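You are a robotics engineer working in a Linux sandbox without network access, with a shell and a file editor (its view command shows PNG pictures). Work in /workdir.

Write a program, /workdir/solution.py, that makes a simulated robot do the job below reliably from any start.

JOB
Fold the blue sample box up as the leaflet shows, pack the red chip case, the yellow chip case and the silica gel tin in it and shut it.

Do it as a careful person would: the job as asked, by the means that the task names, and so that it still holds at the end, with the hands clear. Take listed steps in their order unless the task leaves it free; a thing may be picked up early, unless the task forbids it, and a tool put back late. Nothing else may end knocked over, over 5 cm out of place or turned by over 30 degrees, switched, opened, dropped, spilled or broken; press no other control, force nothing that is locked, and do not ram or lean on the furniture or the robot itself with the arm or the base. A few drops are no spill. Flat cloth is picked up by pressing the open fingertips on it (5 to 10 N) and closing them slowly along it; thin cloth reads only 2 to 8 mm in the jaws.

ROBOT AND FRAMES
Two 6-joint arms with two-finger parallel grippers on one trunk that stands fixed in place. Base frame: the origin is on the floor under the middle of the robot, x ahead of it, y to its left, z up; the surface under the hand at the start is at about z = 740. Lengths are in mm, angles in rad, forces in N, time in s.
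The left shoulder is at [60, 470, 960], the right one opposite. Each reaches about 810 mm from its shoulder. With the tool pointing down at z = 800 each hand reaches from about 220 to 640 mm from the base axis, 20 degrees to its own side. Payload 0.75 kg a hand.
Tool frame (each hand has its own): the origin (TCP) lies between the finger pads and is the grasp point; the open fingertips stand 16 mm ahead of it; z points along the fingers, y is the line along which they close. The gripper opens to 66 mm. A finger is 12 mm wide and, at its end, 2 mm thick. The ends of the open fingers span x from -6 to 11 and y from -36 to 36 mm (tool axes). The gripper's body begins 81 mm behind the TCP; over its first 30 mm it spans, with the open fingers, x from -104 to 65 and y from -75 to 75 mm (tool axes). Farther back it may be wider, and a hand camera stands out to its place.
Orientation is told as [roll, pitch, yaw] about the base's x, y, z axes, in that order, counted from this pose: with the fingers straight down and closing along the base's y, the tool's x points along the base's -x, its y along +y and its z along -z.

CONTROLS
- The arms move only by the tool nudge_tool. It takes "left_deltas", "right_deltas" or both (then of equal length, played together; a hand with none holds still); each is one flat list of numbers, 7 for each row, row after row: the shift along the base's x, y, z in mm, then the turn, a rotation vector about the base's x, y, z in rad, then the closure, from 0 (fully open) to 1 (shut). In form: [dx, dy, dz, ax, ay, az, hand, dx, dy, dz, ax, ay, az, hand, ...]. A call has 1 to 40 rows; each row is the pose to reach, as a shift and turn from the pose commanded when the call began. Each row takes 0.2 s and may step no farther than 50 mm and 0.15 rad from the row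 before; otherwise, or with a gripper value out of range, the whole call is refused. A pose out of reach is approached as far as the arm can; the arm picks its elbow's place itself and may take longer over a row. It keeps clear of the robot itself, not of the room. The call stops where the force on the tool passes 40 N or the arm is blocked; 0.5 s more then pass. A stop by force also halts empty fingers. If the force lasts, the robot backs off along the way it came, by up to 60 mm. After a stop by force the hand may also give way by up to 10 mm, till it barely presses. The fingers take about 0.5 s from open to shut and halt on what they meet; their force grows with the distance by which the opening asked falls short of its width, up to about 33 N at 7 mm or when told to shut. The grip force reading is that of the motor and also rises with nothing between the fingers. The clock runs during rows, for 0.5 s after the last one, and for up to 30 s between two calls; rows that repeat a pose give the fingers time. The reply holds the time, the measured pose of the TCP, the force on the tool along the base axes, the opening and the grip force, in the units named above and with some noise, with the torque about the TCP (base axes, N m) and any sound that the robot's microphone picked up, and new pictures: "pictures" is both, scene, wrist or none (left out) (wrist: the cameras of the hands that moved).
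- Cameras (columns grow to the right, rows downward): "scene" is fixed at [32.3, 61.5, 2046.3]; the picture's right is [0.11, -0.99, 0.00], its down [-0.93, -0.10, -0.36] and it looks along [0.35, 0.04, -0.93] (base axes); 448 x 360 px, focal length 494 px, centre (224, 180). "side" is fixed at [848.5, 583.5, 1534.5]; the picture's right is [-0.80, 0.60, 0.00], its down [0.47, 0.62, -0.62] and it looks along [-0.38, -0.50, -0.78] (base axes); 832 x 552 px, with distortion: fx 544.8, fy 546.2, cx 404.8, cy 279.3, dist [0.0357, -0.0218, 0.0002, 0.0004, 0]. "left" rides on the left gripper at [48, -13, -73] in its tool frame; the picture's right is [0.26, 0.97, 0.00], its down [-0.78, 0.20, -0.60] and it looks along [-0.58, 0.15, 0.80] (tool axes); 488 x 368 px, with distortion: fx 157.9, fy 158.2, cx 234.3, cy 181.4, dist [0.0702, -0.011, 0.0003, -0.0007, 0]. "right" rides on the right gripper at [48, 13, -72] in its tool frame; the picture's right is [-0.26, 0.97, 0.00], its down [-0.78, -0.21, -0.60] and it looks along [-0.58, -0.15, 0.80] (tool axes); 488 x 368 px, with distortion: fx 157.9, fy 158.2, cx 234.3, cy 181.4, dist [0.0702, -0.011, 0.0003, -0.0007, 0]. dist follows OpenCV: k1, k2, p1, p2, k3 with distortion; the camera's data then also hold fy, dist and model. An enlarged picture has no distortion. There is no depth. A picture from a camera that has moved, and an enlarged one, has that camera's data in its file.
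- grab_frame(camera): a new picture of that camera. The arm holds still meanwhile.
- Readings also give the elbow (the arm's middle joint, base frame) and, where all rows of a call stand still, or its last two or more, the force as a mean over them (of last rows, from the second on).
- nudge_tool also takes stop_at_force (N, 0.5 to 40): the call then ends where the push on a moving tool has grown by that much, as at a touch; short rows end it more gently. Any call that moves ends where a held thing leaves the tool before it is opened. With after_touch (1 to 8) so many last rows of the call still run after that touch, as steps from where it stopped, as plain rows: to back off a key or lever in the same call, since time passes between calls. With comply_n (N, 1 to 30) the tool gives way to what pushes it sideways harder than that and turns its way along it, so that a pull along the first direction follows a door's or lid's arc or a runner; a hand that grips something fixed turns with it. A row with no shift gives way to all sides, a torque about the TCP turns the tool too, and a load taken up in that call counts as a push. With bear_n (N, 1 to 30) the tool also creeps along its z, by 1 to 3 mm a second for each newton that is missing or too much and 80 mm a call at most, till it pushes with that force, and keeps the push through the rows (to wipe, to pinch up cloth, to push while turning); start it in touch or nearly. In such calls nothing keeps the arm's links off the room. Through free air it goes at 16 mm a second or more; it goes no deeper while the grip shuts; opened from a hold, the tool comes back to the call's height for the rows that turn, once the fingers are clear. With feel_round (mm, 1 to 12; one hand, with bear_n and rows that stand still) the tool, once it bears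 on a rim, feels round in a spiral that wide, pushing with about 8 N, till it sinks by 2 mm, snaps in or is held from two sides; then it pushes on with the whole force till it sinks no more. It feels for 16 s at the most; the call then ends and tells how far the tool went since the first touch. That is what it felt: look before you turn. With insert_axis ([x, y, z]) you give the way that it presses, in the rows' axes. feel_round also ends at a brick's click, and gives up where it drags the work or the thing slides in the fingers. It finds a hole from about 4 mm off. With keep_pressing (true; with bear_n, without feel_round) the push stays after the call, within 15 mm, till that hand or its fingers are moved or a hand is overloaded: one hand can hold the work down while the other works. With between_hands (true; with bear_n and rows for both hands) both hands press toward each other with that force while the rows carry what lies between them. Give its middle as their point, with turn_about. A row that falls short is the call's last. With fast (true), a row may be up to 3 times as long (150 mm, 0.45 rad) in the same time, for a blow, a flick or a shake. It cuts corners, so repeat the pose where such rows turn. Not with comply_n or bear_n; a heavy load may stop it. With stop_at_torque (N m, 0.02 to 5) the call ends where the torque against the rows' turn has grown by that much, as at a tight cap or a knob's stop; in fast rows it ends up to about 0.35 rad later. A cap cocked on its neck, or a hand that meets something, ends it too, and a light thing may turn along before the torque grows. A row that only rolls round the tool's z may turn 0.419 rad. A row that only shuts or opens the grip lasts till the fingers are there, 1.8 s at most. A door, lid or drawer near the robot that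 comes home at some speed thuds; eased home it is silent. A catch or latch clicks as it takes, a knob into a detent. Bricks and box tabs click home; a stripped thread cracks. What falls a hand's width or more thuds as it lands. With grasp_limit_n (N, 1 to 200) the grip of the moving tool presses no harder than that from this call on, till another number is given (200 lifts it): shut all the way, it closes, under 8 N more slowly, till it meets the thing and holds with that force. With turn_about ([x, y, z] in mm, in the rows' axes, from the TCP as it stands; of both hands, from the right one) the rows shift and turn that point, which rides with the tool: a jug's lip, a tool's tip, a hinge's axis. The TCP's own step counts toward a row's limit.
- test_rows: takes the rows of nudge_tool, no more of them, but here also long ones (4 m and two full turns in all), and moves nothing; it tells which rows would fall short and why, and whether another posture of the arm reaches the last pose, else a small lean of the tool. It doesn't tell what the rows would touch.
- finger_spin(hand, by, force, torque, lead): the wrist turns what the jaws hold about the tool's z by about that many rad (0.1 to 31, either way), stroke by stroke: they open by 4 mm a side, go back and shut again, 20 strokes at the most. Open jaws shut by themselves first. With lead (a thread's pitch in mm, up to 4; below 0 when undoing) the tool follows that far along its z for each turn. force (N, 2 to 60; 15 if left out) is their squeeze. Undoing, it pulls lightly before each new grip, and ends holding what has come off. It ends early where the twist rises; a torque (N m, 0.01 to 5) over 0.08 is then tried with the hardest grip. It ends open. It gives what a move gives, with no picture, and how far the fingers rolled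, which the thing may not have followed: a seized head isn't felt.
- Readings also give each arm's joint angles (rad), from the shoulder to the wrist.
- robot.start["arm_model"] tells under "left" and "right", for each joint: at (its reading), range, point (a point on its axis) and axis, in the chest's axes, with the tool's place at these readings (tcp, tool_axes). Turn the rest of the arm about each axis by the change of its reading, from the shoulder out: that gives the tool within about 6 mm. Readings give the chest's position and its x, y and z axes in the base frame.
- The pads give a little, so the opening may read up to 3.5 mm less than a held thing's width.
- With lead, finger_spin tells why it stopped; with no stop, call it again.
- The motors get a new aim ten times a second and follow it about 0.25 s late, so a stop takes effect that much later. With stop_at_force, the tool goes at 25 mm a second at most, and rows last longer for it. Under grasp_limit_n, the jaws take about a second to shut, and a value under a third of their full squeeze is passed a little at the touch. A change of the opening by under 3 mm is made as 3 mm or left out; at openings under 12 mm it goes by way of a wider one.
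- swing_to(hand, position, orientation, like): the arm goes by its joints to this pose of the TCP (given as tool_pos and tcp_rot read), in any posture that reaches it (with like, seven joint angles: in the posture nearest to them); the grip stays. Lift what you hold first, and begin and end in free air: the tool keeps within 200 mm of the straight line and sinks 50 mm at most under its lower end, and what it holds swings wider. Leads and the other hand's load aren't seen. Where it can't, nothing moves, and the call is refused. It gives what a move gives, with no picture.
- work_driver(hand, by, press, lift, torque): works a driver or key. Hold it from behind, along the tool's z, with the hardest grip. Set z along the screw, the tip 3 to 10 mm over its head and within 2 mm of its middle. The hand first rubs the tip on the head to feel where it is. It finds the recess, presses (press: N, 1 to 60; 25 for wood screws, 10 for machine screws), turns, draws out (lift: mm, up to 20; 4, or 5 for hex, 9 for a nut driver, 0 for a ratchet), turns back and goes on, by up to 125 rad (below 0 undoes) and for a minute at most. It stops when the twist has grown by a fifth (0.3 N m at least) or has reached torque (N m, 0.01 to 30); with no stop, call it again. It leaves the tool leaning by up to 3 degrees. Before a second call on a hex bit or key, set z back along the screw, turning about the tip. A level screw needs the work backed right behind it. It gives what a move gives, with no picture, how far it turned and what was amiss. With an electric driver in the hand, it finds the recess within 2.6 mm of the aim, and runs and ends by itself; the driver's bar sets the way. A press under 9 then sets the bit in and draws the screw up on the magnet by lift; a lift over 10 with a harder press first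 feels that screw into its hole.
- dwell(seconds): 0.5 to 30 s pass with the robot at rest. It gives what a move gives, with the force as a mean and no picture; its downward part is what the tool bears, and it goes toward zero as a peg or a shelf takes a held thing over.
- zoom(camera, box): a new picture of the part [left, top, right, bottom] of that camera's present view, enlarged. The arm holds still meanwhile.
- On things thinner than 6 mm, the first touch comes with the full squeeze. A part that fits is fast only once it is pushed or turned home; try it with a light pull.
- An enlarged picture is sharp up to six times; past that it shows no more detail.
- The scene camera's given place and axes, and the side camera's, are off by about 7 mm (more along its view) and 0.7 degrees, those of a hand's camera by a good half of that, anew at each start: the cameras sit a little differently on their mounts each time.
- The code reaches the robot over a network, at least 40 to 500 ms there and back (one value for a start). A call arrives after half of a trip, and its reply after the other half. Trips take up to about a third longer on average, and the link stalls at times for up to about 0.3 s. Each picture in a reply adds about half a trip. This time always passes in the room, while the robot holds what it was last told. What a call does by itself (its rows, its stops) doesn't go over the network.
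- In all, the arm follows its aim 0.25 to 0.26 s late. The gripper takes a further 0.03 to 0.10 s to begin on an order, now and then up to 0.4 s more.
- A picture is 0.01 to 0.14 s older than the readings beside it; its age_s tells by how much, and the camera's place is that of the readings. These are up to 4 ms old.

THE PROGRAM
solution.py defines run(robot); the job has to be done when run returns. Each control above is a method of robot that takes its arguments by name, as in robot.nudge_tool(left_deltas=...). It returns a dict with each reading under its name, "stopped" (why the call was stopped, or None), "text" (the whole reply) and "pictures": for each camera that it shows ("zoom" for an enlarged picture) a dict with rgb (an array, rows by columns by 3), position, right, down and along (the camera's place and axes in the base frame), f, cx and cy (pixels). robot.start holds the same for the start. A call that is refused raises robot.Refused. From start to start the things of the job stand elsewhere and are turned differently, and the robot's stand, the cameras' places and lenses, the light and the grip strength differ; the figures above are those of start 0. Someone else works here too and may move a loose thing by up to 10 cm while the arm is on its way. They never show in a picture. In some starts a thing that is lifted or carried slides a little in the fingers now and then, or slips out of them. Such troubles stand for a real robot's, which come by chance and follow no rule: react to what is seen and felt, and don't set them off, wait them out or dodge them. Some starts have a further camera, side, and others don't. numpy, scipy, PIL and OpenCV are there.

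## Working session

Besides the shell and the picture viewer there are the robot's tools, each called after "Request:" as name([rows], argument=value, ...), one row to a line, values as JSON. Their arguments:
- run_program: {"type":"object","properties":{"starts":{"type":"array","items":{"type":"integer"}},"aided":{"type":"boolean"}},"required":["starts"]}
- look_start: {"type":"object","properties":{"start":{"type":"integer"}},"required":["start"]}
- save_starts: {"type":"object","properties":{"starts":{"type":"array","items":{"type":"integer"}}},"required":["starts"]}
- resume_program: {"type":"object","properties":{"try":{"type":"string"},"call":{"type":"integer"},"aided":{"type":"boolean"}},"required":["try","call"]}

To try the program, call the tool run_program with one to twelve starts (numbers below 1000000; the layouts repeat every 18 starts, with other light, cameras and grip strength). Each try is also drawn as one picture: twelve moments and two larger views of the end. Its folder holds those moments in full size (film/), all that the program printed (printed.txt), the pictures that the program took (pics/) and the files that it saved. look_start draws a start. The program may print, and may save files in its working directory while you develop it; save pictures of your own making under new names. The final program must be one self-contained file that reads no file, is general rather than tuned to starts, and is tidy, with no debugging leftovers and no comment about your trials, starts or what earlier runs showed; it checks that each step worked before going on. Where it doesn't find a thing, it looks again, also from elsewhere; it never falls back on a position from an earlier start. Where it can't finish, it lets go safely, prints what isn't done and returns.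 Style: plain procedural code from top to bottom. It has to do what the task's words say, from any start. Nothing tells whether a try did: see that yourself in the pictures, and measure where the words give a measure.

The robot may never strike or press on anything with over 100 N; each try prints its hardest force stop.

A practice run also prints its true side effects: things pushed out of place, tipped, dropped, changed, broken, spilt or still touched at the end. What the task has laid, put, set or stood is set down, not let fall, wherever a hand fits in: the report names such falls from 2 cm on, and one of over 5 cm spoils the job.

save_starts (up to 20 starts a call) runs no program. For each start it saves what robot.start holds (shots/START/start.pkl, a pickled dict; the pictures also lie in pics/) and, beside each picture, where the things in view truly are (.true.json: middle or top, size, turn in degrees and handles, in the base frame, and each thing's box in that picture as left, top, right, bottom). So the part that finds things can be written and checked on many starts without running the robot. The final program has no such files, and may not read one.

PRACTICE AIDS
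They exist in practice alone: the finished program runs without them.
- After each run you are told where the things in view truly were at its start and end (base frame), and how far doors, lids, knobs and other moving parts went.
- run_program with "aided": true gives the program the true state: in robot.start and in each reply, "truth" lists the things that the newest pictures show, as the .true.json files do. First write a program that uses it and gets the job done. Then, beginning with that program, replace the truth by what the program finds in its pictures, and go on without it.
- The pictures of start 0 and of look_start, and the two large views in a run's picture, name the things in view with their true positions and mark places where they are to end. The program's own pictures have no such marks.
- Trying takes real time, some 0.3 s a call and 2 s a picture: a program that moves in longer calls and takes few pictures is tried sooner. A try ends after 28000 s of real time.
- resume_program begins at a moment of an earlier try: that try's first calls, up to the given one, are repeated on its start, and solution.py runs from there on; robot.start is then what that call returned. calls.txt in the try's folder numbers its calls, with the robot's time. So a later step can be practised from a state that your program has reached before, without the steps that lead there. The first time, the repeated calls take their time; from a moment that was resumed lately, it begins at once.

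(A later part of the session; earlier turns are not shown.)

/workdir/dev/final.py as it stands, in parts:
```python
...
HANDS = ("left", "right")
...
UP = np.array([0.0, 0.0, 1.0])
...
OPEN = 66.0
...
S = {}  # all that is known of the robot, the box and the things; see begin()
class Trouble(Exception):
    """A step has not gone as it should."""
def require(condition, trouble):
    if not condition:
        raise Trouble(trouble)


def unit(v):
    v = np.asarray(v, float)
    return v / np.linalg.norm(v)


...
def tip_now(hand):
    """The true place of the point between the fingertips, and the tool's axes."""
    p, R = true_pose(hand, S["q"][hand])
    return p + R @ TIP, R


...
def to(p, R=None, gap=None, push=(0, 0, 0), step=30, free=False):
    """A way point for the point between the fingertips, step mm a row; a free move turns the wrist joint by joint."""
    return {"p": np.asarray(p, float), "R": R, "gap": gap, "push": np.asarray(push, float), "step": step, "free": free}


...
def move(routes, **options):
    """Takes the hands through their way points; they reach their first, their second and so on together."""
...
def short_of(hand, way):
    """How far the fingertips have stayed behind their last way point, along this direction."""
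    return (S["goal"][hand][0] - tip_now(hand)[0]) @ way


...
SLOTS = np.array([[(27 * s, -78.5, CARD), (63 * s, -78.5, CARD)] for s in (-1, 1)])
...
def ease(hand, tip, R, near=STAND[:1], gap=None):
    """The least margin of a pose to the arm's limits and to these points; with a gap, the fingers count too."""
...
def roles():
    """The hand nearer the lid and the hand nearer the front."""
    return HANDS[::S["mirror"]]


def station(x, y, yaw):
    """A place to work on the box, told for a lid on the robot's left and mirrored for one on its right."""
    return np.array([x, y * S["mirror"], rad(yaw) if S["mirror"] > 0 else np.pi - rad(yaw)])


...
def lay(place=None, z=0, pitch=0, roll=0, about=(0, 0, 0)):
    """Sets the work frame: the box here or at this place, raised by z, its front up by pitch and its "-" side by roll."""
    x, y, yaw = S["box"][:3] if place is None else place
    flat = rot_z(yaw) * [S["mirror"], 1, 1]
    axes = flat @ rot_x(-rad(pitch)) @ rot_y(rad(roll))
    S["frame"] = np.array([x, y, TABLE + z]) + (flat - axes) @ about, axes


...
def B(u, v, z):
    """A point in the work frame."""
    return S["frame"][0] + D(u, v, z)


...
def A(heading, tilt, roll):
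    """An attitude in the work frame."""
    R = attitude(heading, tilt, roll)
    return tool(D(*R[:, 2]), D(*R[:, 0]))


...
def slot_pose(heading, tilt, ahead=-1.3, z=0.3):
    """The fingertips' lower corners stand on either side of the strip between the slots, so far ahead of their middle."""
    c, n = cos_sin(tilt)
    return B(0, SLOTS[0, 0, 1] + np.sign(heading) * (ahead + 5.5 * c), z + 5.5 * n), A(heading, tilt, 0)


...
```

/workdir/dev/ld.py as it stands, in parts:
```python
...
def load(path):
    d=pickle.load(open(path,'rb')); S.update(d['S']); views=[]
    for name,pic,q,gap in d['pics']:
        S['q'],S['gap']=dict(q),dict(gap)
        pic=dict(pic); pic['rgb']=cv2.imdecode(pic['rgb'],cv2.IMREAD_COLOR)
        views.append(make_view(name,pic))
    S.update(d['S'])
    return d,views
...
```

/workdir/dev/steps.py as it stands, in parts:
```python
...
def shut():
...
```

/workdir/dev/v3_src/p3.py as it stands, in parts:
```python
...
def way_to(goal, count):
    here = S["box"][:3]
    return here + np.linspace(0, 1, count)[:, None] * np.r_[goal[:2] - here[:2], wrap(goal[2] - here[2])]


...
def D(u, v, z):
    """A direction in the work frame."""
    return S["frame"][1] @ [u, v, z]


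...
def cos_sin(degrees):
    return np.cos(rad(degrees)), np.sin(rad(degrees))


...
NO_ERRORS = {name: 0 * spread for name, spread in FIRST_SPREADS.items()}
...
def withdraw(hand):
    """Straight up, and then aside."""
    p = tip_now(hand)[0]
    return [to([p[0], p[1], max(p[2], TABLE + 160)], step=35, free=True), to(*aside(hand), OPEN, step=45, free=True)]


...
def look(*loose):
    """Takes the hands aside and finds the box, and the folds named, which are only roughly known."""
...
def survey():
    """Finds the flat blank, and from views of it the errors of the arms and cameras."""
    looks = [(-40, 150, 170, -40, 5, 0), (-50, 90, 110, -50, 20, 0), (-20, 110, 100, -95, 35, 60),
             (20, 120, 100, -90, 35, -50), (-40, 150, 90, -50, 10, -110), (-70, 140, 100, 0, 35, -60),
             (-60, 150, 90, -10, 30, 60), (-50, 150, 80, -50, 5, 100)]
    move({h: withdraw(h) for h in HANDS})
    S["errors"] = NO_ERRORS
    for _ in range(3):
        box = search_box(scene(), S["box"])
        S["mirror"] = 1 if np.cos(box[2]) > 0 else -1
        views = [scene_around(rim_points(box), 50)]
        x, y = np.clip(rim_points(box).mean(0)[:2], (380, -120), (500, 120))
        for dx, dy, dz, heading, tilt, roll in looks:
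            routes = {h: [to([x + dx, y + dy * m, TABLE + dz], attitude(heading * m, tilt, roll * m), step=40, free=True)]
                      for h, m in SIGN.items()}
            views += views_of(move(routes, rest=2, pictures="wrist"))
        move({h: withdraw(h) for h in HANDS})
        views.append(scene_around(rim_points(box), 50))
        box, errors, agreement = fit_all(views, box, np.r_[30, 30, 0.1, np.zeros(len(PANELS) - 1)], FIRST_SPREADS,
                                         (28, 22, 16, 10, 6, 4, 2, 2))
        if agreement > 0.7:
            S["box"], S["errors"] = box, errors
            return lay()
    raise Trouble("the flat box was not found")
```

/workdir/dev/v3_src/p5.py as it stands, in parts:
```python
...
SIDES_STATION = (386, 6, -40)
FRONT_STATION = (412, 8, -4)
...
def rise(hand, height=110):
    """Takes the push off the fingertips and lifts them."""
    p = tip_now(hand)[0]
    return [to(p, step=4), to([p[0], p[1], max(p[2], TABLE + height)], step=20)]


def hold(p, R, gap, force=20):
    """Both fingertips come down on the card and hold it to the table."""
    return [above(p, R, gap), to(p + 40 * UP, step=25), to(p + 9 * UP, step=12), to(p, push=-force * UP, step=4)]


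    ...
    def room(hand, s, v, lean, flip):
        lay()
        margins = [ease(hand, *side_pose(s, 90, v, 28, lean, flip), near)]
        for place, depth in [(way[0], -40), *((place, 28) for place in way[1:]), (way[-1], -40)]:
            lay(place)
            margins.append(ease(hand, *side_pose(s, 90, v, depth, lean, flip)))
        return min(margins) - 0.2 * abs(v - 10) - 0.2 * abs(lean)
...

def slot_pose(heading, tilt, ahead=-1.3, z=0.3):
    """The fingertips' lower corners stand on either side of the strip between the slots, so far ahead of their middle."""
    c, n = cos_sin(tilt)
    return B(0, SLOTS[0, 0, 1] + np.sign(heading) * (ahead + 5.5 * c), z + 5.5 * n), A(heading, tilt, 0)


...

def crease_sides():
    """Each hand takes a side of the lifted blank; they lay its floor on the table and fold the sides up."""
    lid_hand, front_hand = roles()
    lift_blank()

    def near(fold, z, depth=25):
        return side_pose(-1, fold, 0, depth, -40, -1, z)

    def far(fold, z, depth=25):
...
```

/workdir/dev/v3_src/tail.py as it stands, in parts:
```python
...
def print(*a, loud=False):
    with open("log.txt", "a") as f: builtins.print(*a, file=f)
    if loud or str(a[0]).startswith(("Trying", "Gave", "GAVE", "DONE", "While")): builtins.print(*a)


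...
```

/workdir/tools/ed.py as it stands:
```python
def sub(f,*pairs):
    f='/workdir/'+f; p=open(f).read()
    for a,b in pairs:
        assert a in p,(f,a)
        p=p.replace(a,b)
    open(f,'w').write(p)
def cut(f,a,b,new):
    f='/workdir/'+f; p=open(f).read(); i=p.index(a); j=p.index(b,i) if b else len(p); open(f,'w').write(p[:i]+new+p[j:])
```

```bash
cd /workdir && sed -n '/== crease_sides/,$p' runs/076_start65/log.txt | cut -c1-170 | head -64; grep survey runs/076_start65/log.txt; grep ' look' runs/076_start65/log.txt
```

```text
== crease_sides call 50
  c52 t198 | r [-102.9,-115.4,5.1] e[2.1,-0.4,1.1] F[2.9,1.4,16.7] g30.2 | (468,283,22) 
  c54 t204 | l [-1.3,-85.8,2.9] e[-1.3,1.9,-2.1] F[-0.4,1.4,7.7] g65.4 | (469,283,22) 
  c56 t208 | l [-2.9,-79.3,3.6] e[-2.9,-0.3,-0.4] F[-2.1,-4.8,8.8] g65.3 | (462,286,24) 
  c58 t212 | l [-1.6,-78.5,3.5] e[-1.6,0.4,-0.5] F[0.3,-6.2,10.1] g65.3 | (462,286,24) 
  c60 t215 | l [-0.4,-77.4,3.7] e[-0.4,1.6,-0.4] F[-1.6,-7.5,11.7] g64.6 | (461,286,24) 
  c62 t219 | l [3.5,-77.0,4.1] e[3.5,1.4,0.4] F[1.7,-0.1,1.9] g40.2 | (459,286,25) 
  c64 t223 | l [3.9,-74.6,108.5] e[0.4,2.3,-1.5] F[-0.7,0.6,-1.3] g39.5 | (459,286,25) 
  c66 t228 | l [-1.9,-88.4,4.3] e[-1.9,1.9,-0.8] F[-3.1,5.2,10.9] g64.6 | (460,286,25) 
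  c68 t233 | l [-1.2,-77.2,4.0] e[-1.2,1.8,-0.1] F[-3.1,-0.7,9.9] g65.8 | (459,287,25) 
  c70 t237 | l [3.4,-76.8,4.1] e[3.4,1.4,0.2] F[1.6,0.0,4.8] g40.3 | (459,287,25) 
  c72 t240 | l [2.7,-75.8,108.4] e[-0.7,1.0,-1.6] F[-0.5,0.1,-1.7] g40.2 | (459,287,25) 
  c74 t246 | l [2.4,-85.5,4.3] e[-1.6,2.3,-0.8] F[-3.8,4.8,11.9] g65.6 | (459,287,25) 
  c76 t250 | l [2.8,-78.1,3.8] e[-1.2,0.9,-0.2] F[-0.5,-5.5,7.3] g65.9 | (455,288,26) 
  c78 t254 | l [-0.1,-82.9,4.9] e[-4.1,-3.9,1.1] F[0.7,-2.0,2.8] g41.6 | (460,287,25) 
  c80 t257 | l [-0.5,-81.6,108.5] e[-0.4,1.3,-1.5] F[-1.1,0.4,-1.9] g41.4 | (460,287,25) 
  c82 t263 | l [-5.8,-84.8,4.4] e[-1.8,2.9,-0.7] F[-4.4,6.0,14.4] g65.8 | (461,287,25) 
  c84 t267 | l [-2.1,-76.2,3.7] e[1.9,2.7,-0.3] F[-0.9,-3.6,8.1] g65.9 | (453,290,27) 
  c86 t271 | l [-8.9,-79.3,4.7] e[-4.9,-2.1,0.9] F[-0.8,1.3,1.5] g40.3 | (454,289,27) 
  c88 t274 | l [-9.2,-78.7,108.6] e[-0.3,0.6,-1.4] F[0.6,-1.2,-1.8] g39.8 | (454,289,27) 
  c90 t280 | l [-0.9,-83.4,4.6] e[-0.9,2.4,-0.5] F[-2.5,4.5,7.7] g65.8 | (455,289,27) 
  c92 t284 | l [2.5,-75.1,3.8] e[2.5,3.9,-0.3] F[-0.4,-3.4,7.9] g65.9 | (453,290,28) 
  c94 t288 | l [-7.5,-80.2,4.7] e[-7.5,-4.1,0.9] F[-2.1,-0.0,2.2] g41.0 | (456,289,27) 
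  c96 t291 | l [-6.2,-79.8,109.5] e[1.3,0.4,-0.5] F[1.2,-0.5,-0.5] g40.2 | (456,289,27) 
Trying to crease the sides: the fingertips missed the slots.
  c98 t294 | l [-4.9,-79.5,30.5] e[1.3,0.3,0.5] F[0.8,0.2,-1.0] g40.2 | (456,289,27) 
  c100 t298 | r [-104.3,-115.7,5.5] e[0.4,-0.0,0.3] F[2.9,2.0,0.2] g30.2 | (456,289,27) 
  c102 t300 | l [-3.2,-57.8,69.8] e[1.5,-0.4,-0.2] F[2.0,-3.1,-0.9] g64.0 | (456,289,27) 
  c104 t304 | r [-119.9,-146.5,33.3] e[-0.4,0.4,-1.1] F[0.7,0.2,-0.9] g53.8 | (456,289,27) 
 look12 t309 (456,289,27)  | err 3.9,-7.4,-0.5  cpu1
  c109 t322 | r [-105.1,-115.1,3.5] e[-0.1,-0.1,-0.5] F[6.3,4.0,15.8] g29.6 | (456,290,27) 
  c111 t329 | l [-1.5,-86.4,4.0] e[-1.5,1.4,-1.1] F[-3.2,2.8,9.9] g65.3 | (457,290,26) 
  c113 t333 | l [-4.0,-80.1,3.5] e[-4.0,-1.1,-0.6] F[0.7,-6.4,4.9] g65.8 | (452,292,28) 
  c115 t336 | l [-3.9,-79.7,3.4] e[-3.9,-0.8,-0.7] F[-3.1,-5.6,10.9] g65.0 | (451,292,28) 
  c117 t340 | l [-2.7,-78.9,3.6] e[-2.7,0.1,-0.5] F[-0.5,-9.1,10.8] g65.0 | (451,292,28) 
  c119 t343 | l [-1.4,-77.4,3.7] e[-1.4,1.5,-0.3] F[-3.1,-7.6,12.8] g64.2 | (450,292,29) 
  c121 t348 | l [4.3,-77.8,4.4] e[4.3,0.7,0.7] F[2.1,-2.3,0.2] g40.2 | (449,292,29) 
  c123 t351 | l [4.4,-76.8,108.7] e[0.1,0.9,-1.3] F[0.1,0.2,-0.4] g39.7 | (449,292,29) 
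  c125 t357 | l [-0.4,-88.6,4.5] e[-0.4,1.7,-0.6] F[-1.7,3.1,9.5] g65.3 | (450,292,28) 
  c127 t361 | l [-3.5,-79.1,3.8] e[-3.5,-0.2,-0.3] F[-2.0,-2.5,7.9] g65.4 | (450,292,29) 
  c129 t365 | l [-2.7,-78.9,3.7] e[-2.7,0.1,-0.4] F[-1.1,-4.9,9.3] g65.9 | (450,292,29) 
  c131 t368 | l [-1.7,-78.0,3.7] e[-1.7,1.0,-0.4] F[-1.0,-8.0,8.7] g64.6 | (450,292,29) 
  c133 t373 | l [4.5,-77.9,4.1] e[4.5,1.0,0.4] F[2.2,-0.5,2.9] g40.2 | (449,292,29) 
  c135 t376 | l [4.5,-77.1,108.8] e[0.0,0.8,-1.2] F[-0.9,0.5,-0.8] g39.8 | (449,292,29) 
  c137 t382 | l [3.0,-86.0,4.3] e[-1.0,1.8,-0.7] F[-1.2,3.3,11.8] g65.9 | (449,292,29) 
  c139 t386 | l [1.1,-77.8,3.9] e[-2.9,1.2,-0.2] F[-0.9,-2.8,8.0] g65.9 | (449,292,29) 
  c141 t390 | l [7.0,-78.1,4.2] e[3.0,0.6,0.3] F[2.7,-2.2,2.6] g40.3 | (449,292,29) 
  c143 t394 | l [5.2,-77.5,108.2] e[-1.7,0.6,-1.8] F[-0.6,0.8,-0.9] g40.5 | (449,292,29) 
  c145 t399 | l [-5.7,-86.0,4.5] e[-1.7,1.7,-0.6] F[-2.7,3.5,11.2] g65.9 | (449,292,29) 
  c147 t403 | l [-2.4,-77.1,4.0] e[1.6,1.9,-0.0] F[-0.4,-3.8,8.0] g65.9 | (441,294,32) 
  c149 t408 | l [-7.5,-80.0,5.2] e[-3.5,-1.9,1.1] F[-0.6,-0.7,3.2] g40.3 | (442,294,31) 
  c151 t411 | l [-7.1,-79.4,109.4] e[0.4,0.6,-0.6] F[-0.3,0.8,-0.9] g40.3 | (442,294,31) 
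  c153 t416 | l [-1.7,-82.8,4.5] e[-1.7,2.9,-0.5] F[-4.8,4.9,12.1] g65.8 | (442,294,31) 
  c155 t420 | l [1.2,-76.9,3.7] e[1.2,2.1,-0.3] F[0.3,-4.3,7.2] g65.8 | (441,294,32) 
  c157 t424 | l [-2.9,-80.9,5.3] e[-2.9,-3.1,1.5] F[-0.8,-1.4,1.7] g40.3 | (444,294,31) 
  c159 t428 | l [-2.9,-80.4,108.7] e[-0.0,0.5,-1.2] F[-1.0,0.6,-1.0] g40.3 | (444,294,31) 
Trying to crease the sides: the fingertips missed the slots.
  c161 t430 | l [-2.9,-79.2,30.0] e[0.0,1.2,0.0] F[-2.0,2.5,-0.4] g40.3 | (444,294,31) 
  c163 t434 | r [-106.6,-114.7,4.2] e[0.1,0.3,0.7] F[1.3,0.9,-0.3] g29.8 | (444,294,31) 
  c165 t437 | l [-2.6,-58.2,69.4] e[-0.4,-0.5,-0.4] F[0.4,0.2,-1.1] g63.8 | (444,294,31) 
  c167 t440 | r [-126.6,-131.9,39.9] e[-0.4,-0.7,-1.8] F[3.9,1.8,-0.8] g53.4 | (445,294,31) 
 look13 t448 (445,294,31)  | err 3.4,-7.9,-0.5  cpu1
GAVE UP DEV: no more tries
 survey (472,275,22)  truth [468. 283.] 22.0
 look4 t115 (468,283,22)  | err 3.9,-8.2,-0.3  cpu1
 look8 t156 (468,283,22)  | err 3.9,-8.2,-0.3  cpu1
 look11 t189 (468,283,22)  | err 3.9,-8.1,-0.3  cpu1
 look12 t309 (456,289,27)  | err 3.9,-7.4,-0.5  cpu1
 look13 t448 (445,294,31)  | err 3.4,-7.9,-0.5  cpu1
```

```bash
cd /workdir && grep -n "def ease" -B22 -A32 src/p*.py | cut -d- -f3- | cut -c1-150; cat tools/dry2.py | head -80; cat tools/ed.py
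```

```text
def block(xs, ys, zs):
    return np.array(list(product(xs, ys, zs)), float)


FINGER = np.vstack([block((-2, 9), (0, 2), (16,)), block((-27, 28), (3, 23), (-45,)), block((-22, 22), (5, 25), (-81,))])
BODY = {hand: [block((-24, 24), (-75, 75), (-81, -115)), block((20, 63), np.array([-13, 13]) - 13 * SIGN[hand], (-64, -92)),
               block((-106, -20), (-22, 22), (-84, -135)), block((-30, 30), (-30, 30), (-115, -220))] for hand in HANDS}
FINGER_FACES = ConvexHull(FINGER).equations
BODY_FACES = {hand: [ConvexHull(piece).equations for piece in BODY[hand]] for hand in HANDS}
STAND = block((100, 140, 180), np.arange(-650, 651, 15), (770, 835))


def arm_hulls(hand, q, gap):
    """Convex pieces of the gripper, the two fingers first, and of the arm."""
    p, R = true_pose(hand, q)
    pieces = [(FINGER + [0, gap / 2, 0]) * [1, s, 1] for s in (1, -1)] + BODY[hand]
    points = chain(hand, q + S["errors"][hand][:6])[1] + S["errors"][hand][12:15]
    cube = block((-28, 28), (-28, 28), (-28, 28))
    return [piece @ R.T + p for piece in pieces] + [np.vstack([cube + points[2], cube + points[4]]),
                                                    np.vstack([1.5 * cube + points[1], 1.5 * cube + points[2]])]


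src/p2.py:150:def ease(hand, tip, R, near=STAND[:1], gap=None):
    """The least margin of a pose to the arm's limits and to these points; with a gap, the fingers count too."""
    p = tip - R @ TIP
    q = np.degrees(ideal_joints(hand, p, R))
    stretch = np.linalg.norm(p - 199.75 * R[:, 2] - [60, 470 * SIGN[hand], 960])
    least = min((600 - stretch) / 1.5, 1.5 * (q[4] - 10), 2 * (122 - q[4]), 172 - np.abs(q[[2, 3, 5]]).max(),
                2 * (68 - q[1]), (np.vstack(BODY[hand]) @ R[2]).min() + p[2] - TABLE)
    if least < -10:
        return least
    local = (np.vstack([STAND, near]) - p) @ R
    local = local[np.linalg.norm(local, axis=1) < 260]
    rooms = [(local, faces, 0) for faces in BODY_FACES[hand]]
    if gap is not None:
        rooms.append((np.column_stack([local[:, 0], np.abs(local[:, 1]) - gap / 2, local[:, 2]]), FINGER_FACES, 8))
    return min([least] + [(points @ faces[:, :3].T + faces[:, 3]).max(1).min(initial=99) + extra
                          for points, faces, extra in rooms])


# ---------------------------------------------------------------- pictures

def make_view(name, picture):
    """A picture without distortion, with all that is needed to place its camera."""
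    rgb, f = picture["rgb"], picture["f"]
    if "dist" in picture:
        K = np.array([[f, 0, picture["cx"] - 0.5], [0, picture.get("fy", f), picture["cy"] - 0.5], [0, 0, 1]])
        ideal = K.copy()
        ideal[1, 1] = f
        maps = cv2.initUndistortRectifyMap(K, np.asarray(picture["dist"], float), None, ideal,
                                           rgb.shape[1::-1], cv2.CV_32FC1)
        rgb = cv2.remap(rgb, *maps, cv2.INTER_CUBIC)
    U, _, V = np.linalg.svd(np.column_stack([picture[k] for k in ("right", "down", "along")]))
    rgb = cv2.GaussianBlur(rgb.astype(np.float32), (0, 0), 0.7)
    return {"name": name, "rgb": rgb, "blue": rgb[..., 2] - rgb[..., 0], "bright": rgb.mean(2),
"""dry run of the steps: dry2.py start [step,step]"""
import sys,json,glob,time; sys.path.insert(0,'/workdir/dev')
import final as P
from final import *
from scipy.optimize import nnls
np.set_printoptions(suppress=True,precision=0,linewidth=200)
PLATE=block((-300,180),(-650,650),(760,835))
def dist(Pp,Q):
    lo=np.maximum(Pp.min(0)-Q.max(0),Q.min(0)-Pp.max(0)).max()
    if lo>40: return lo
    Dd=(Pp[:,None]-Q[None]).reshape(-1,3)
    w=nnls(np.vstack([Dd.T,1e4*np.ones(len(Dd))]),np.r_[0,0,0,1e4],maxiter=2000)[0]
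    return np.linalg.norm(w@Dd)
NAMES=['f1','f2','rail','cam','d405','wrist','fore','upper']
info={'xmax':0,'rows':0,'low':[]}
def fplay(paths,rest=1,**k):
    worst={}; line=[f.lineno for f in __import__('traceback').extract_stack() if f.filename.endswith('final.py')][:-1]
    for i in range(max(len(p) for p in paths.values())):
        qs=dict(S['q']); gaps=dict(S['gap'])
        for h,p in paths.items(): q,g,_=p[min(i,len(p)-1)]; qs[h]=q; gaps[h]=OPEN*(1-g)
        H={h:arm_hulls(h,qs[h],gaps[h]) for h in HANDS}; out={}
        for h in paths:
            out[h[0]+'-table']=min((c[:,2].min()-TABLE+6,n) for c,n in zip(H[h][2:],NAMES[2:]))
            out[h[0]+'-stand']=min((dist(c,PLATE),n) for c,n in zip(H[h][:7],NAMES))
            V=np.vstack(H[h][:7]); V=V[V[:,2]<TABLE+200]
            if len(V): out[h[0]+'-leaflet']=((660+0.25*(V[:,2]-TABLE)-V[:,0])[np.abs(V[:,1])<330].min(initial=99),'')
            info['low']+=[v for v in V if v[2]<TABLE+25]
        out['hands']=min((dist(a,b),n+'/'+m) for a,n in zip(H['left'],NAMES) for b,m in zip(H['right'],NAMES))
        for n,v in out.items():
            if n not in worst or v[0]<worst[n][0]: worst[n]=(*v,i)
    for h,p in paths.items():
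        Q=np.degrees([c[0] for c in p])
        if np.abs(Q[:,4]).min()<11 or Q[:,4].min()<0: print('   SINGULAR',line,h,Q[:,4].min().round())
        if (Q>np.degrees(Q_HIGH)-4).any() or (Q<np.degrees(Q_LOW)+4).any() or Q[:,2].min()<38: print('   LIMIT',line,h,Q.min(0).round(),Q.max(0).round())
        S['q'][h],S['grip'][h],S['push'][h]=p[-1]; S['gap'][h]=max(OPEN*(1-p[-1][1]),1.9); S['goal'][h]=tip_now(h)
        if k.get('grasp_limit_n')==14 and abs(S['gap'][h]-40)<1: S['gap'][h]=52
        if p[-1][1]==1-40/66 and len(paths)==1: S['gap'][h]=52
    if k.get('grasp_limit_n')==200 and k.get('pictures') is None and rest==4: S['gap'][h]=8
    if k.get('grasp_limit_n')==12: info['held']=True
    for h in paths:
        if S['grip'][h]<1: info['held']=False
        if info.get('held'): S['gap'][h]=info['size']
    bad={n:(round(v[0]),*v[1:]) for n,v in worst.items() if v[0]<12}
    if bad: print('   CLOSE',line,bad)
    info['rows']+=max(len(p) for p in paths.values())+5
    if 'grasp_limit_n' in k and k['grasp_limit_n']==8: S['clicks']=2
    return {'pictures':{}}
P.play=fplay; P.has_missed=lambda h:False
def flook(*l): P.move({h:withdraw(h) for h in HANDS}); lay()
P.look=flook
def fsurvey(): flook()
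P.survey=fsurvey
P.notice=lambda *a:True; P.views_of=lambda r:[]
_plan=P.plan_transfer
def fplan(name,goals):
    r0=_plan(name,goals); r=r0; info['k']=info.get('k',0)+1; info['size']=THINGS[name]
    near=np.vstack([rim_points(S['box']),S['tall']])
    d=lambda p,R,g:f"{p[:2].round()} h{np.degrees(np.arctan2(-R[1,0],-R[0,0])):.0f} t{np.degrees(np.arcsin(R[2,0])):.0f} e{ease(r[0],p,R,near,g):.0f}"
    if info.get('said')!=(name,d(*r[2],0)): print(r[0],d(*r[1],66),'->',d(*r[2],THINGS[name]+10))
    info['said']=name,d(*r[2],0)
    return r0
P.plan_transfer=fplan
if __name__=='__main__':
  for n in sys.argv[1].split(','):
    T={t['name']:t for t in json.load(open(f'/workdir/shots/{n}/pics/000_scene.true.json'))['things']}
    b=T['blue sample box']; box=np.zeros(17); box[:3]=b['centre'][0],b['centre'][1],rad(b['yaw'])
    S.update(q={},gap={h:66 for h in HANDS},goal={},aim={},clicks=0,mirror=1 if np.cos(box[2])>0 else -1,box=box,grip={h:0. for h in HANDS},push={h:np.zeros(3) for h in HANDS},errors={'scene':np.zeros(6),'left':np.zeros(23),'right':np.zeros(23)})
    for h in HANDS: S['q'][h]=posture(h,*aside(h))
    lay(); print('start',n,b['centre'],b['yaw'])
    for f in glob.glob(f'/workdir/shots/{n}/pics/*.true.json'): T.update({t['name']:t for t in json.load(open(f))['things']})
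    S['things']={k:np.array([*T[k]['centre'][:2],rad(T[k]['yaw'])]) for k in THINGS}
    bare=(GRID[...,0]<690)&(np.abs(GRID[...,1])<590)&(GRID[...,0]>220)&((n!='11')|((GRID[...,0]-190)*300+(GRID[...,1]+30)*260>8000))
    S['bare']=CELL*cv2.distanceTransform(np.pad(bare.astype(np.uint8),1),cv2.DIST_L2,5)[1:-1,1:-1]; S['tall']=block((710,725),np.arange(-230,200,15),TABLE+np.array([50,85,120,155]))
    for title,step,loose,done in STEPS:
        if len(sys.argv)>2 and not any(w in title for w in sys.argv[2].split(',')):
            if done() or 'aside' in title or 'pack' in title: continue
            import io,contextlib
            with contextlib.redirect_stdout(io.StringIO()): step(); flook()
            continue
        if done(): continue
def sub(f,*pairs):
    f='/workdir/'+f; p=open(f).read()
    for a,b in pairs:
        assert a in p,(f,a)
        p=p.replace(a,b)
    open(f,'w').write(p)
def cut(f,a,b,new):
    f='/workdir/'+f; p=open(f).read(); i=p.index(a); j=p.index(b,i) if b else len(p); open(f,'w').write(p[:i]+new+p[j:])
```

```bash
cd /workdir && cat > dev/t_ease.py <<'E'
import sys,json; sys.path.insert(0,'/workdir/dev')
from final import *
for n in range(18):
    T={t['name']:t for t in json.load(open(f'/workdir/shots/{n}/pics/000_scene.true.json'))['things']}
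    b=T['blue sample box']; box=np.zeros(17); box[:3]=b['centre'][0],b['centre'][1],rad(b['yaw'])
    S.update(mirror=1 if np.cos(box[2])>0 else -1,box=box); lay()
    lid,front=roles()
    holds=[(B(*spot,4),A(sw-90,t,r)) for spot,sw,t,r in product(((0,110),(0,250)),(0,-25,25,-50,50),(35,20,50),(180,0))]
    best=max(range(len(holds)),key=lambda i:min(ease(lid,*holds[i]),20))
    print(n,b['centre'][:2],b['yaw'],'pinch ease',[round(ease(front,*slot_pose(90,t))) for t in (30,25,20)],'holder',best,round(ease(lid,*holds[best])))
S['mirror']=1
for st in ((412,8,-4),(386,6,-40),(420,20,-10),(430,0,0),(420,0,-15),(400,0,-15)):
    S['box'][:3]=station(*st); lay(); lid,front=roles()
    holds=[(B(*spot,4),A(sw-90,t,r)) for spot,sw,t,r in product(((0,110),(0,250)),(0,-25,25,-50,50),(35,20,50),(180,0))]
    best=max(range(len(holds)),key=lambda i:min(ease(lid,*holds[i]),20))
    print(st,[round(ease(front,*slot_pose(90,t))) for t in (30,25,20)],best,round(ease(lid,*holds[best])))
E
python3 dev/t_ease.py; grep -l "missed the slots\|blank slipped\|crease the sides" runs/0[5-7]*/printed.txt | while read f; do echo $f $(grep -c "crease the sides" $f) $(grep "crease the sides" $f | head -2 | cut -c28-90); done
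```

```text
0 [434.0, 20.0] -3.0 pinch ease [36, 41, 42] holder 0 23
1 [479.0, 60.0] 1.0 pinch ease [22, 19, 14] holder 0 23
2 [447.0, 44.0] 2.0 pinch ease [34, 32, 29] holder 0 23
3 [362.0, 31.0] -146.0 pinch ease [-14, -2, 11] holder 0 23
4 [391.0, -35.0] 144.0 pinch ease [14, 15, 15] holder 18 23
5 [491.0, 112.0] 174.0 pinch ease [43, 45, 45] holder 0 23
6 [426.0, 66.0] 24.0 pinch ease [8, 7, 5] holder 6 23
7 [415.0, -55.0] 22.0 pinch ease [43, 44, 44] holder 3 28
8 [388.0, 50.0] -169.0 pinch ease [17, 19, 24] holder 0 23
9 [433.0, 42.0] 3.0 pinch ease [38, 36, 33] holder 0 23
10 [507.0, 55.0] 160.0 pinch ease [14, 15, 15] holder 1 20
11 [468.0, 283.0] 22.0 pinch ease [-103, -109, -115] holder 0 23
12 [447.0, 27.0] -157.0 pinch ease [11, 19, 28] holder 12 23
13 [461.0, -54.0] 16.0 pinch ease [36, 36, 36] holder 2 34
14 [394.0, -8.0] 30.0 pinch ease [32, 33, 34] holder 8 24
15 [425.0, -49.0] 24.0 pinch ease [37, 38, 39] holder 3 28
16 [449.0, 100.0] 160.0 pinch ease [42, 43, 44] holder 3 38
17 [448.0, -100.0] -2.0 pinch ease [38, 39, 41] holder 0 23
(412, 8, -4) [30, 34, 40] 0 23
(386, 6, -40) [-3, 8, 20] 2 25
(420, 20, -10) [24, 30, 38] 0 23
(430, 0, 0) [38, 42, 46] 0 23
(420, 0, -15) [17, 23, 32] 0 23
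(400, 0, -15) [13, 20, 28] 0 23
runs/053_start3/printed.txt 2 the flat box stays out of reach. Looking again. the flat box stays out of reach. Looking again.
runs/054_start11/printed.txt 3 the fingertips missed the slots. Looking again. the fingertips missed the slots. Looking again.
runs/054_start3/printed.txt 1 stopped in row 8 (left hand): the held thing left the tool; th
runs/054_start4/printed.txt 2 the fingertips missed the slots. Looking again. the fingertips missed the slots. Looking again.
runs/061_start12/printed.txt 1 stopped in row 14 (left hand): the held thing left the tool; t
runs/062_start15/printed.txt 3 the fingertips missed the slots. Looking again. the fingertips missed the slots. Looking again.
runs/064_start15/printed.txt 2 stopped in row 11 (right hand): the held thing left the tool; the blank slipped out of the fingers.
runs/067_start21/printed.txt 6 stopped in row 3 (left hand): the force on the tool passed its stopped in row 4 (left hand): the force on the tool passed its
runs/067_start29/printed.txt 1 the silica gel tin aside failed. Not done: lay the silica gel t
runs/068_start21/printed.txt 1 stopped in row 35 (left hand): the force on the tool passed it
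runs/068_start29/printed.txt 2 the fingertips missed the slots. the blank slipped out of the fingers.
runs/072_start39/printed.txt 3 stopped in row 6 (left hand): the force on the tool passed its stopped in row 6 (left hand): the held thing left the tool; th
runs/072_start47/printed.txt 1 the fingertips missed the slots.
runs/074_start39/printed.txt 2 stopped in row 8 (left hand): the force on the tool passed its stopped in row 35 (left hand): the held thing left the tool; t
runs/075_start57/printed.txt 1 stopped in row 9 (left hand): the held thing left the tool; th
runs/075_start65/printed.txt 9 the fingertips missed the slots. the fingertips missed the slots.
runs/076_start65/printed.txt 2 the fingertips missed the slots. the fingertips missed the slots.
```

```bash
cd /workdir && grep -n "def fit_all" -A48 src/p2.py | cut -d- -f2- | cut -c1-140; grep -n "def busy\|BUSY" -A14 src/p6.py src/p4.py | cut -d- -f3- | cut -c1-140 | head -70
```

```text
404:def fit_all(views, box, box_spread, spreads, reaches):
    """Fits the box and, as far as their spreads let them, the errors of the cameras and arms."""
    ends = np.cumsum([len(box)] + [len(s) for s in spreads.values()])
    span = {name: slice(a, b) for name, a, b in zip(spreads, ends, ends[1:])}
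    for view in views:
        view["uses"] = np.r_[0:len(box), span[view["name"]]]
    x, agreement = fit_edges(views, np.concatenate([box] + [S["errors"][name] for name in spreads]),
                             np.concatenate([box_spread, *spreads.values()]),
                             lambda view, x: (camera_of(view, x[span[view["name"]]]), x[:len(box)]), reaches)
    return x[:len(box)], {name: x[span[name]] for name in spreads}, agreement


200), (430, -245), (520, -225), (655, 130), (655, 235), (560, 320), (380, 360),
                 (240, 250)])


def on_thing(place, heading, tilt):
    """The pose of a hand that holds a thing lying on the table here."""
    R = attitude(heading, tilt, 0)
    return np.array([place[0], place[1], TABLE + 11.5]) + 5 * R[:, 2], R


def is_over_box(p):
    return panel_at((p - B(0, 0, 0)) @ S["frame"][1]) < 99


def carrying(taking, laying):

src/p6.py:105:    hull = cv2.convexHull(np.vstack([BUSY * [1, S["mirror"]], *swept]).astype(np.float32))
    return np.array([-cv2.pointPolygonTest(hull, (float(x), float(y)), True) for x, y in places])


def is_clear(name):
    return clearance([S["things"][name][:2]])[0] > 42


def clear_away(name):
    """Lays a thing aside, on bare table near by, where the folding will not reach it."""
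    places = GRID[::4, ::4][(S["bare"][::4, ::4] > 35) & (distance_to_things(GRID[::4, ::4], name) > 85)]
    places = places[clearance(places) > 55]
    require(len(places), "there is no room on the table")

    def goals(hand):
```

```bash
cd /workdir && PYTHONPATH=tools python3 - <<'E'
from ed import *
sub('src/p3.py',('    S["errors"] = NO_ERRORS\n',''))
cut('src/p5.py','def slot_pose(','def crease_sides(','''def slot_pose(ahead=-1.3, z=0.3):
    """The fingertips' lower corners stand on either side of the strip between the slots, so far ahead of their middle."""
    c, n = cos_sin(30)
    return B(0, SLOTS[0, 0, 1] + ahead + 5.5 * c, z + 5.5 * n), A(90, 30, 0)


def fetch_blank():
    """Slides the blank to the middle of the table, under the fingertips of whichever hand has the most room."""
    way = way_to(station(*FRONT_STATION), 6)

    def poses(v, *lean):
        for place in way:
            lay(place)
            yield B(0, v, 4), A(*lean)
    options = product(HANDS, (0, -50, 50), (90, -90), (30, 15), (180, 0))
    hand, *spot = max(options, key=lambda option: min(20, *(ease(option[0], *pose) for pose in poses(*option[1:]))))
    route = list(poses(*spot))
    pull = 5 * unit(route[-1][0] - route[0][0])
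    move({hand: hold(*route[0], OPEN, 16)})
    move({hand: [to(*pose, push=pull - 16 * UP, step=8) for pose in route] + [to(*route[-1], push=-16 * UP)]})
    move({hand: rise(hand)})
    S["box"][:3] = way[-1]
    # A blank that lay far off was a poor gauge.
    if np.linalg.norm(way[-1, :2] - way[0, :2]) > 160:
        survey()
    else:
        look()


def pinch(hand, holder):
    """While the holder keeps the blank still, the fingertips slide into the slots and shut."""
    holds = [(B(0, v, 4), A(swerve - 90, tilt, roll))
             for v, swerve, tilt, roll in product((110, 250), (0, -25, 25, -50, 50), (35, 20, 50), (180, 0))]
    move({holder: hold(*max(holds, key=lambda pose: min(ease(holder, *pose), 20)), 30)})
    backward, across = D(0, -1, 0), D(1, 0, 0)
    for ahead, shift in ((4.5, 0), (7, 0), (4.5, 4), (4.5, -4), (2.5, 0)):
        p, R = slot_pose(ahead, 2.3)
        move({hand: hold(p + shift * across, R, OPEN, 10)})
        p = slot_pose(-4.3, 1.3)[0] + shift * across
        # Working the fingers frees them from the card's friction, so that a light pull draws them along.
        for pull in (5, 8, 11, 14):
            move({hand: [to(p, gap=gap, push=pull * backward - 10 * UP, step=1) for gap in (OPEN, 59, OPEN)]}, rest=2)
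            if short_of(hand, backward) < -0.5:
                break
        seat = tip_now(hand)[0] - backward + short_of(hand, across) * across
        closing = ((OPEN, 6), (40, 6), (40, 6), (40, 3))
        move({hand: [to(seat, gap=gap, push=-force * UP, step=1) for gap, force in closing]}, rest=3, grasp_limit_n=14)
        if 50 < S["gap"][hand] < 62:
            return move({holder: rise(holder) + withdraw(holder)[1:]})
        move({hand: rise(hand)})
    raise Trouble("the fingertips missed the slots")


def lift_blank():
    """Picks the flat blank up by the strip between its slots, and carries it to the station for the sides."""
    lid_hand, front_hand = roles()
    if ease(front_hand, *slot_pose()) < 12:
        fetch_blank()
        require(ease(front_hand, *slot_pose()) > 4, "the blank does not follow the hand")
    pinch(front_hand, lid_hand)
    move({front_hand: [to(*slot_pose(), step=4), to(*slot_pose(z=23), step=8)]})
    S["box"][:3] = station(*SIDES_STATION)
    lay()
    move({front_hand: [to(B(0, -75, 30), A(90, 27, 0), step=9)]})
    require(S["gap"][front_hand] > 48, "the blank slipped out of the fingers")


''')
E
grep -n "NO_ERRORS\|slot_lean\|slot_pose" src/*.py | cut -c1-130; python3 tools/build.py verbose=crease_sides digits=1 tries=3 stop=press_sides && timeout 500 python3 tools/dry2.py 3,6,11,12 "crease the sides" 2>&1 | cut -c1-200 | tail -40
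```

```text
src/p3.py:57:NO_ERRORS = {name: 0 * spread for name, spread in FIRST_SPREADS.items()}
src/p5.py:96:def slot_pose(ahead=-1.3, z=0.3):
src/p5.py:132:        p, R = slot_pose(ahead, 2.3)
src/p5.py:134:        p = slot_pose(-4.3, 1.3)[0] + shift * across
src/p5.py:152:    if ease(front_hand, *slot_pose()) < 12:
src/p5.py:154:        require(ease(front_hand, *slot_pose()) > 4, "the blank does not follow the hand")
src/p5.py:156:    move({front_hand: [to(*slot_pose(), step=4), to(*slot_pose(z=23), step=8)]})
src/p7.py:6:             grip={h: 0.0 for h in HANDS}, push={h: np.zeros(3) for h in HANDS}, errors=NO_ERRORS)
start 3 [362.0, 31.0, 741.0] -146.0
crease the sides 0
start 6 [426.0, 66.0, 741.0] 24.0
crease the sides 2885
start 11 [468.0, 283.0, 741.0] 22.0
crease the sides 5771
start 12 [447.0, 27.0, 741.0] -157.0
crease the sides 8716
```

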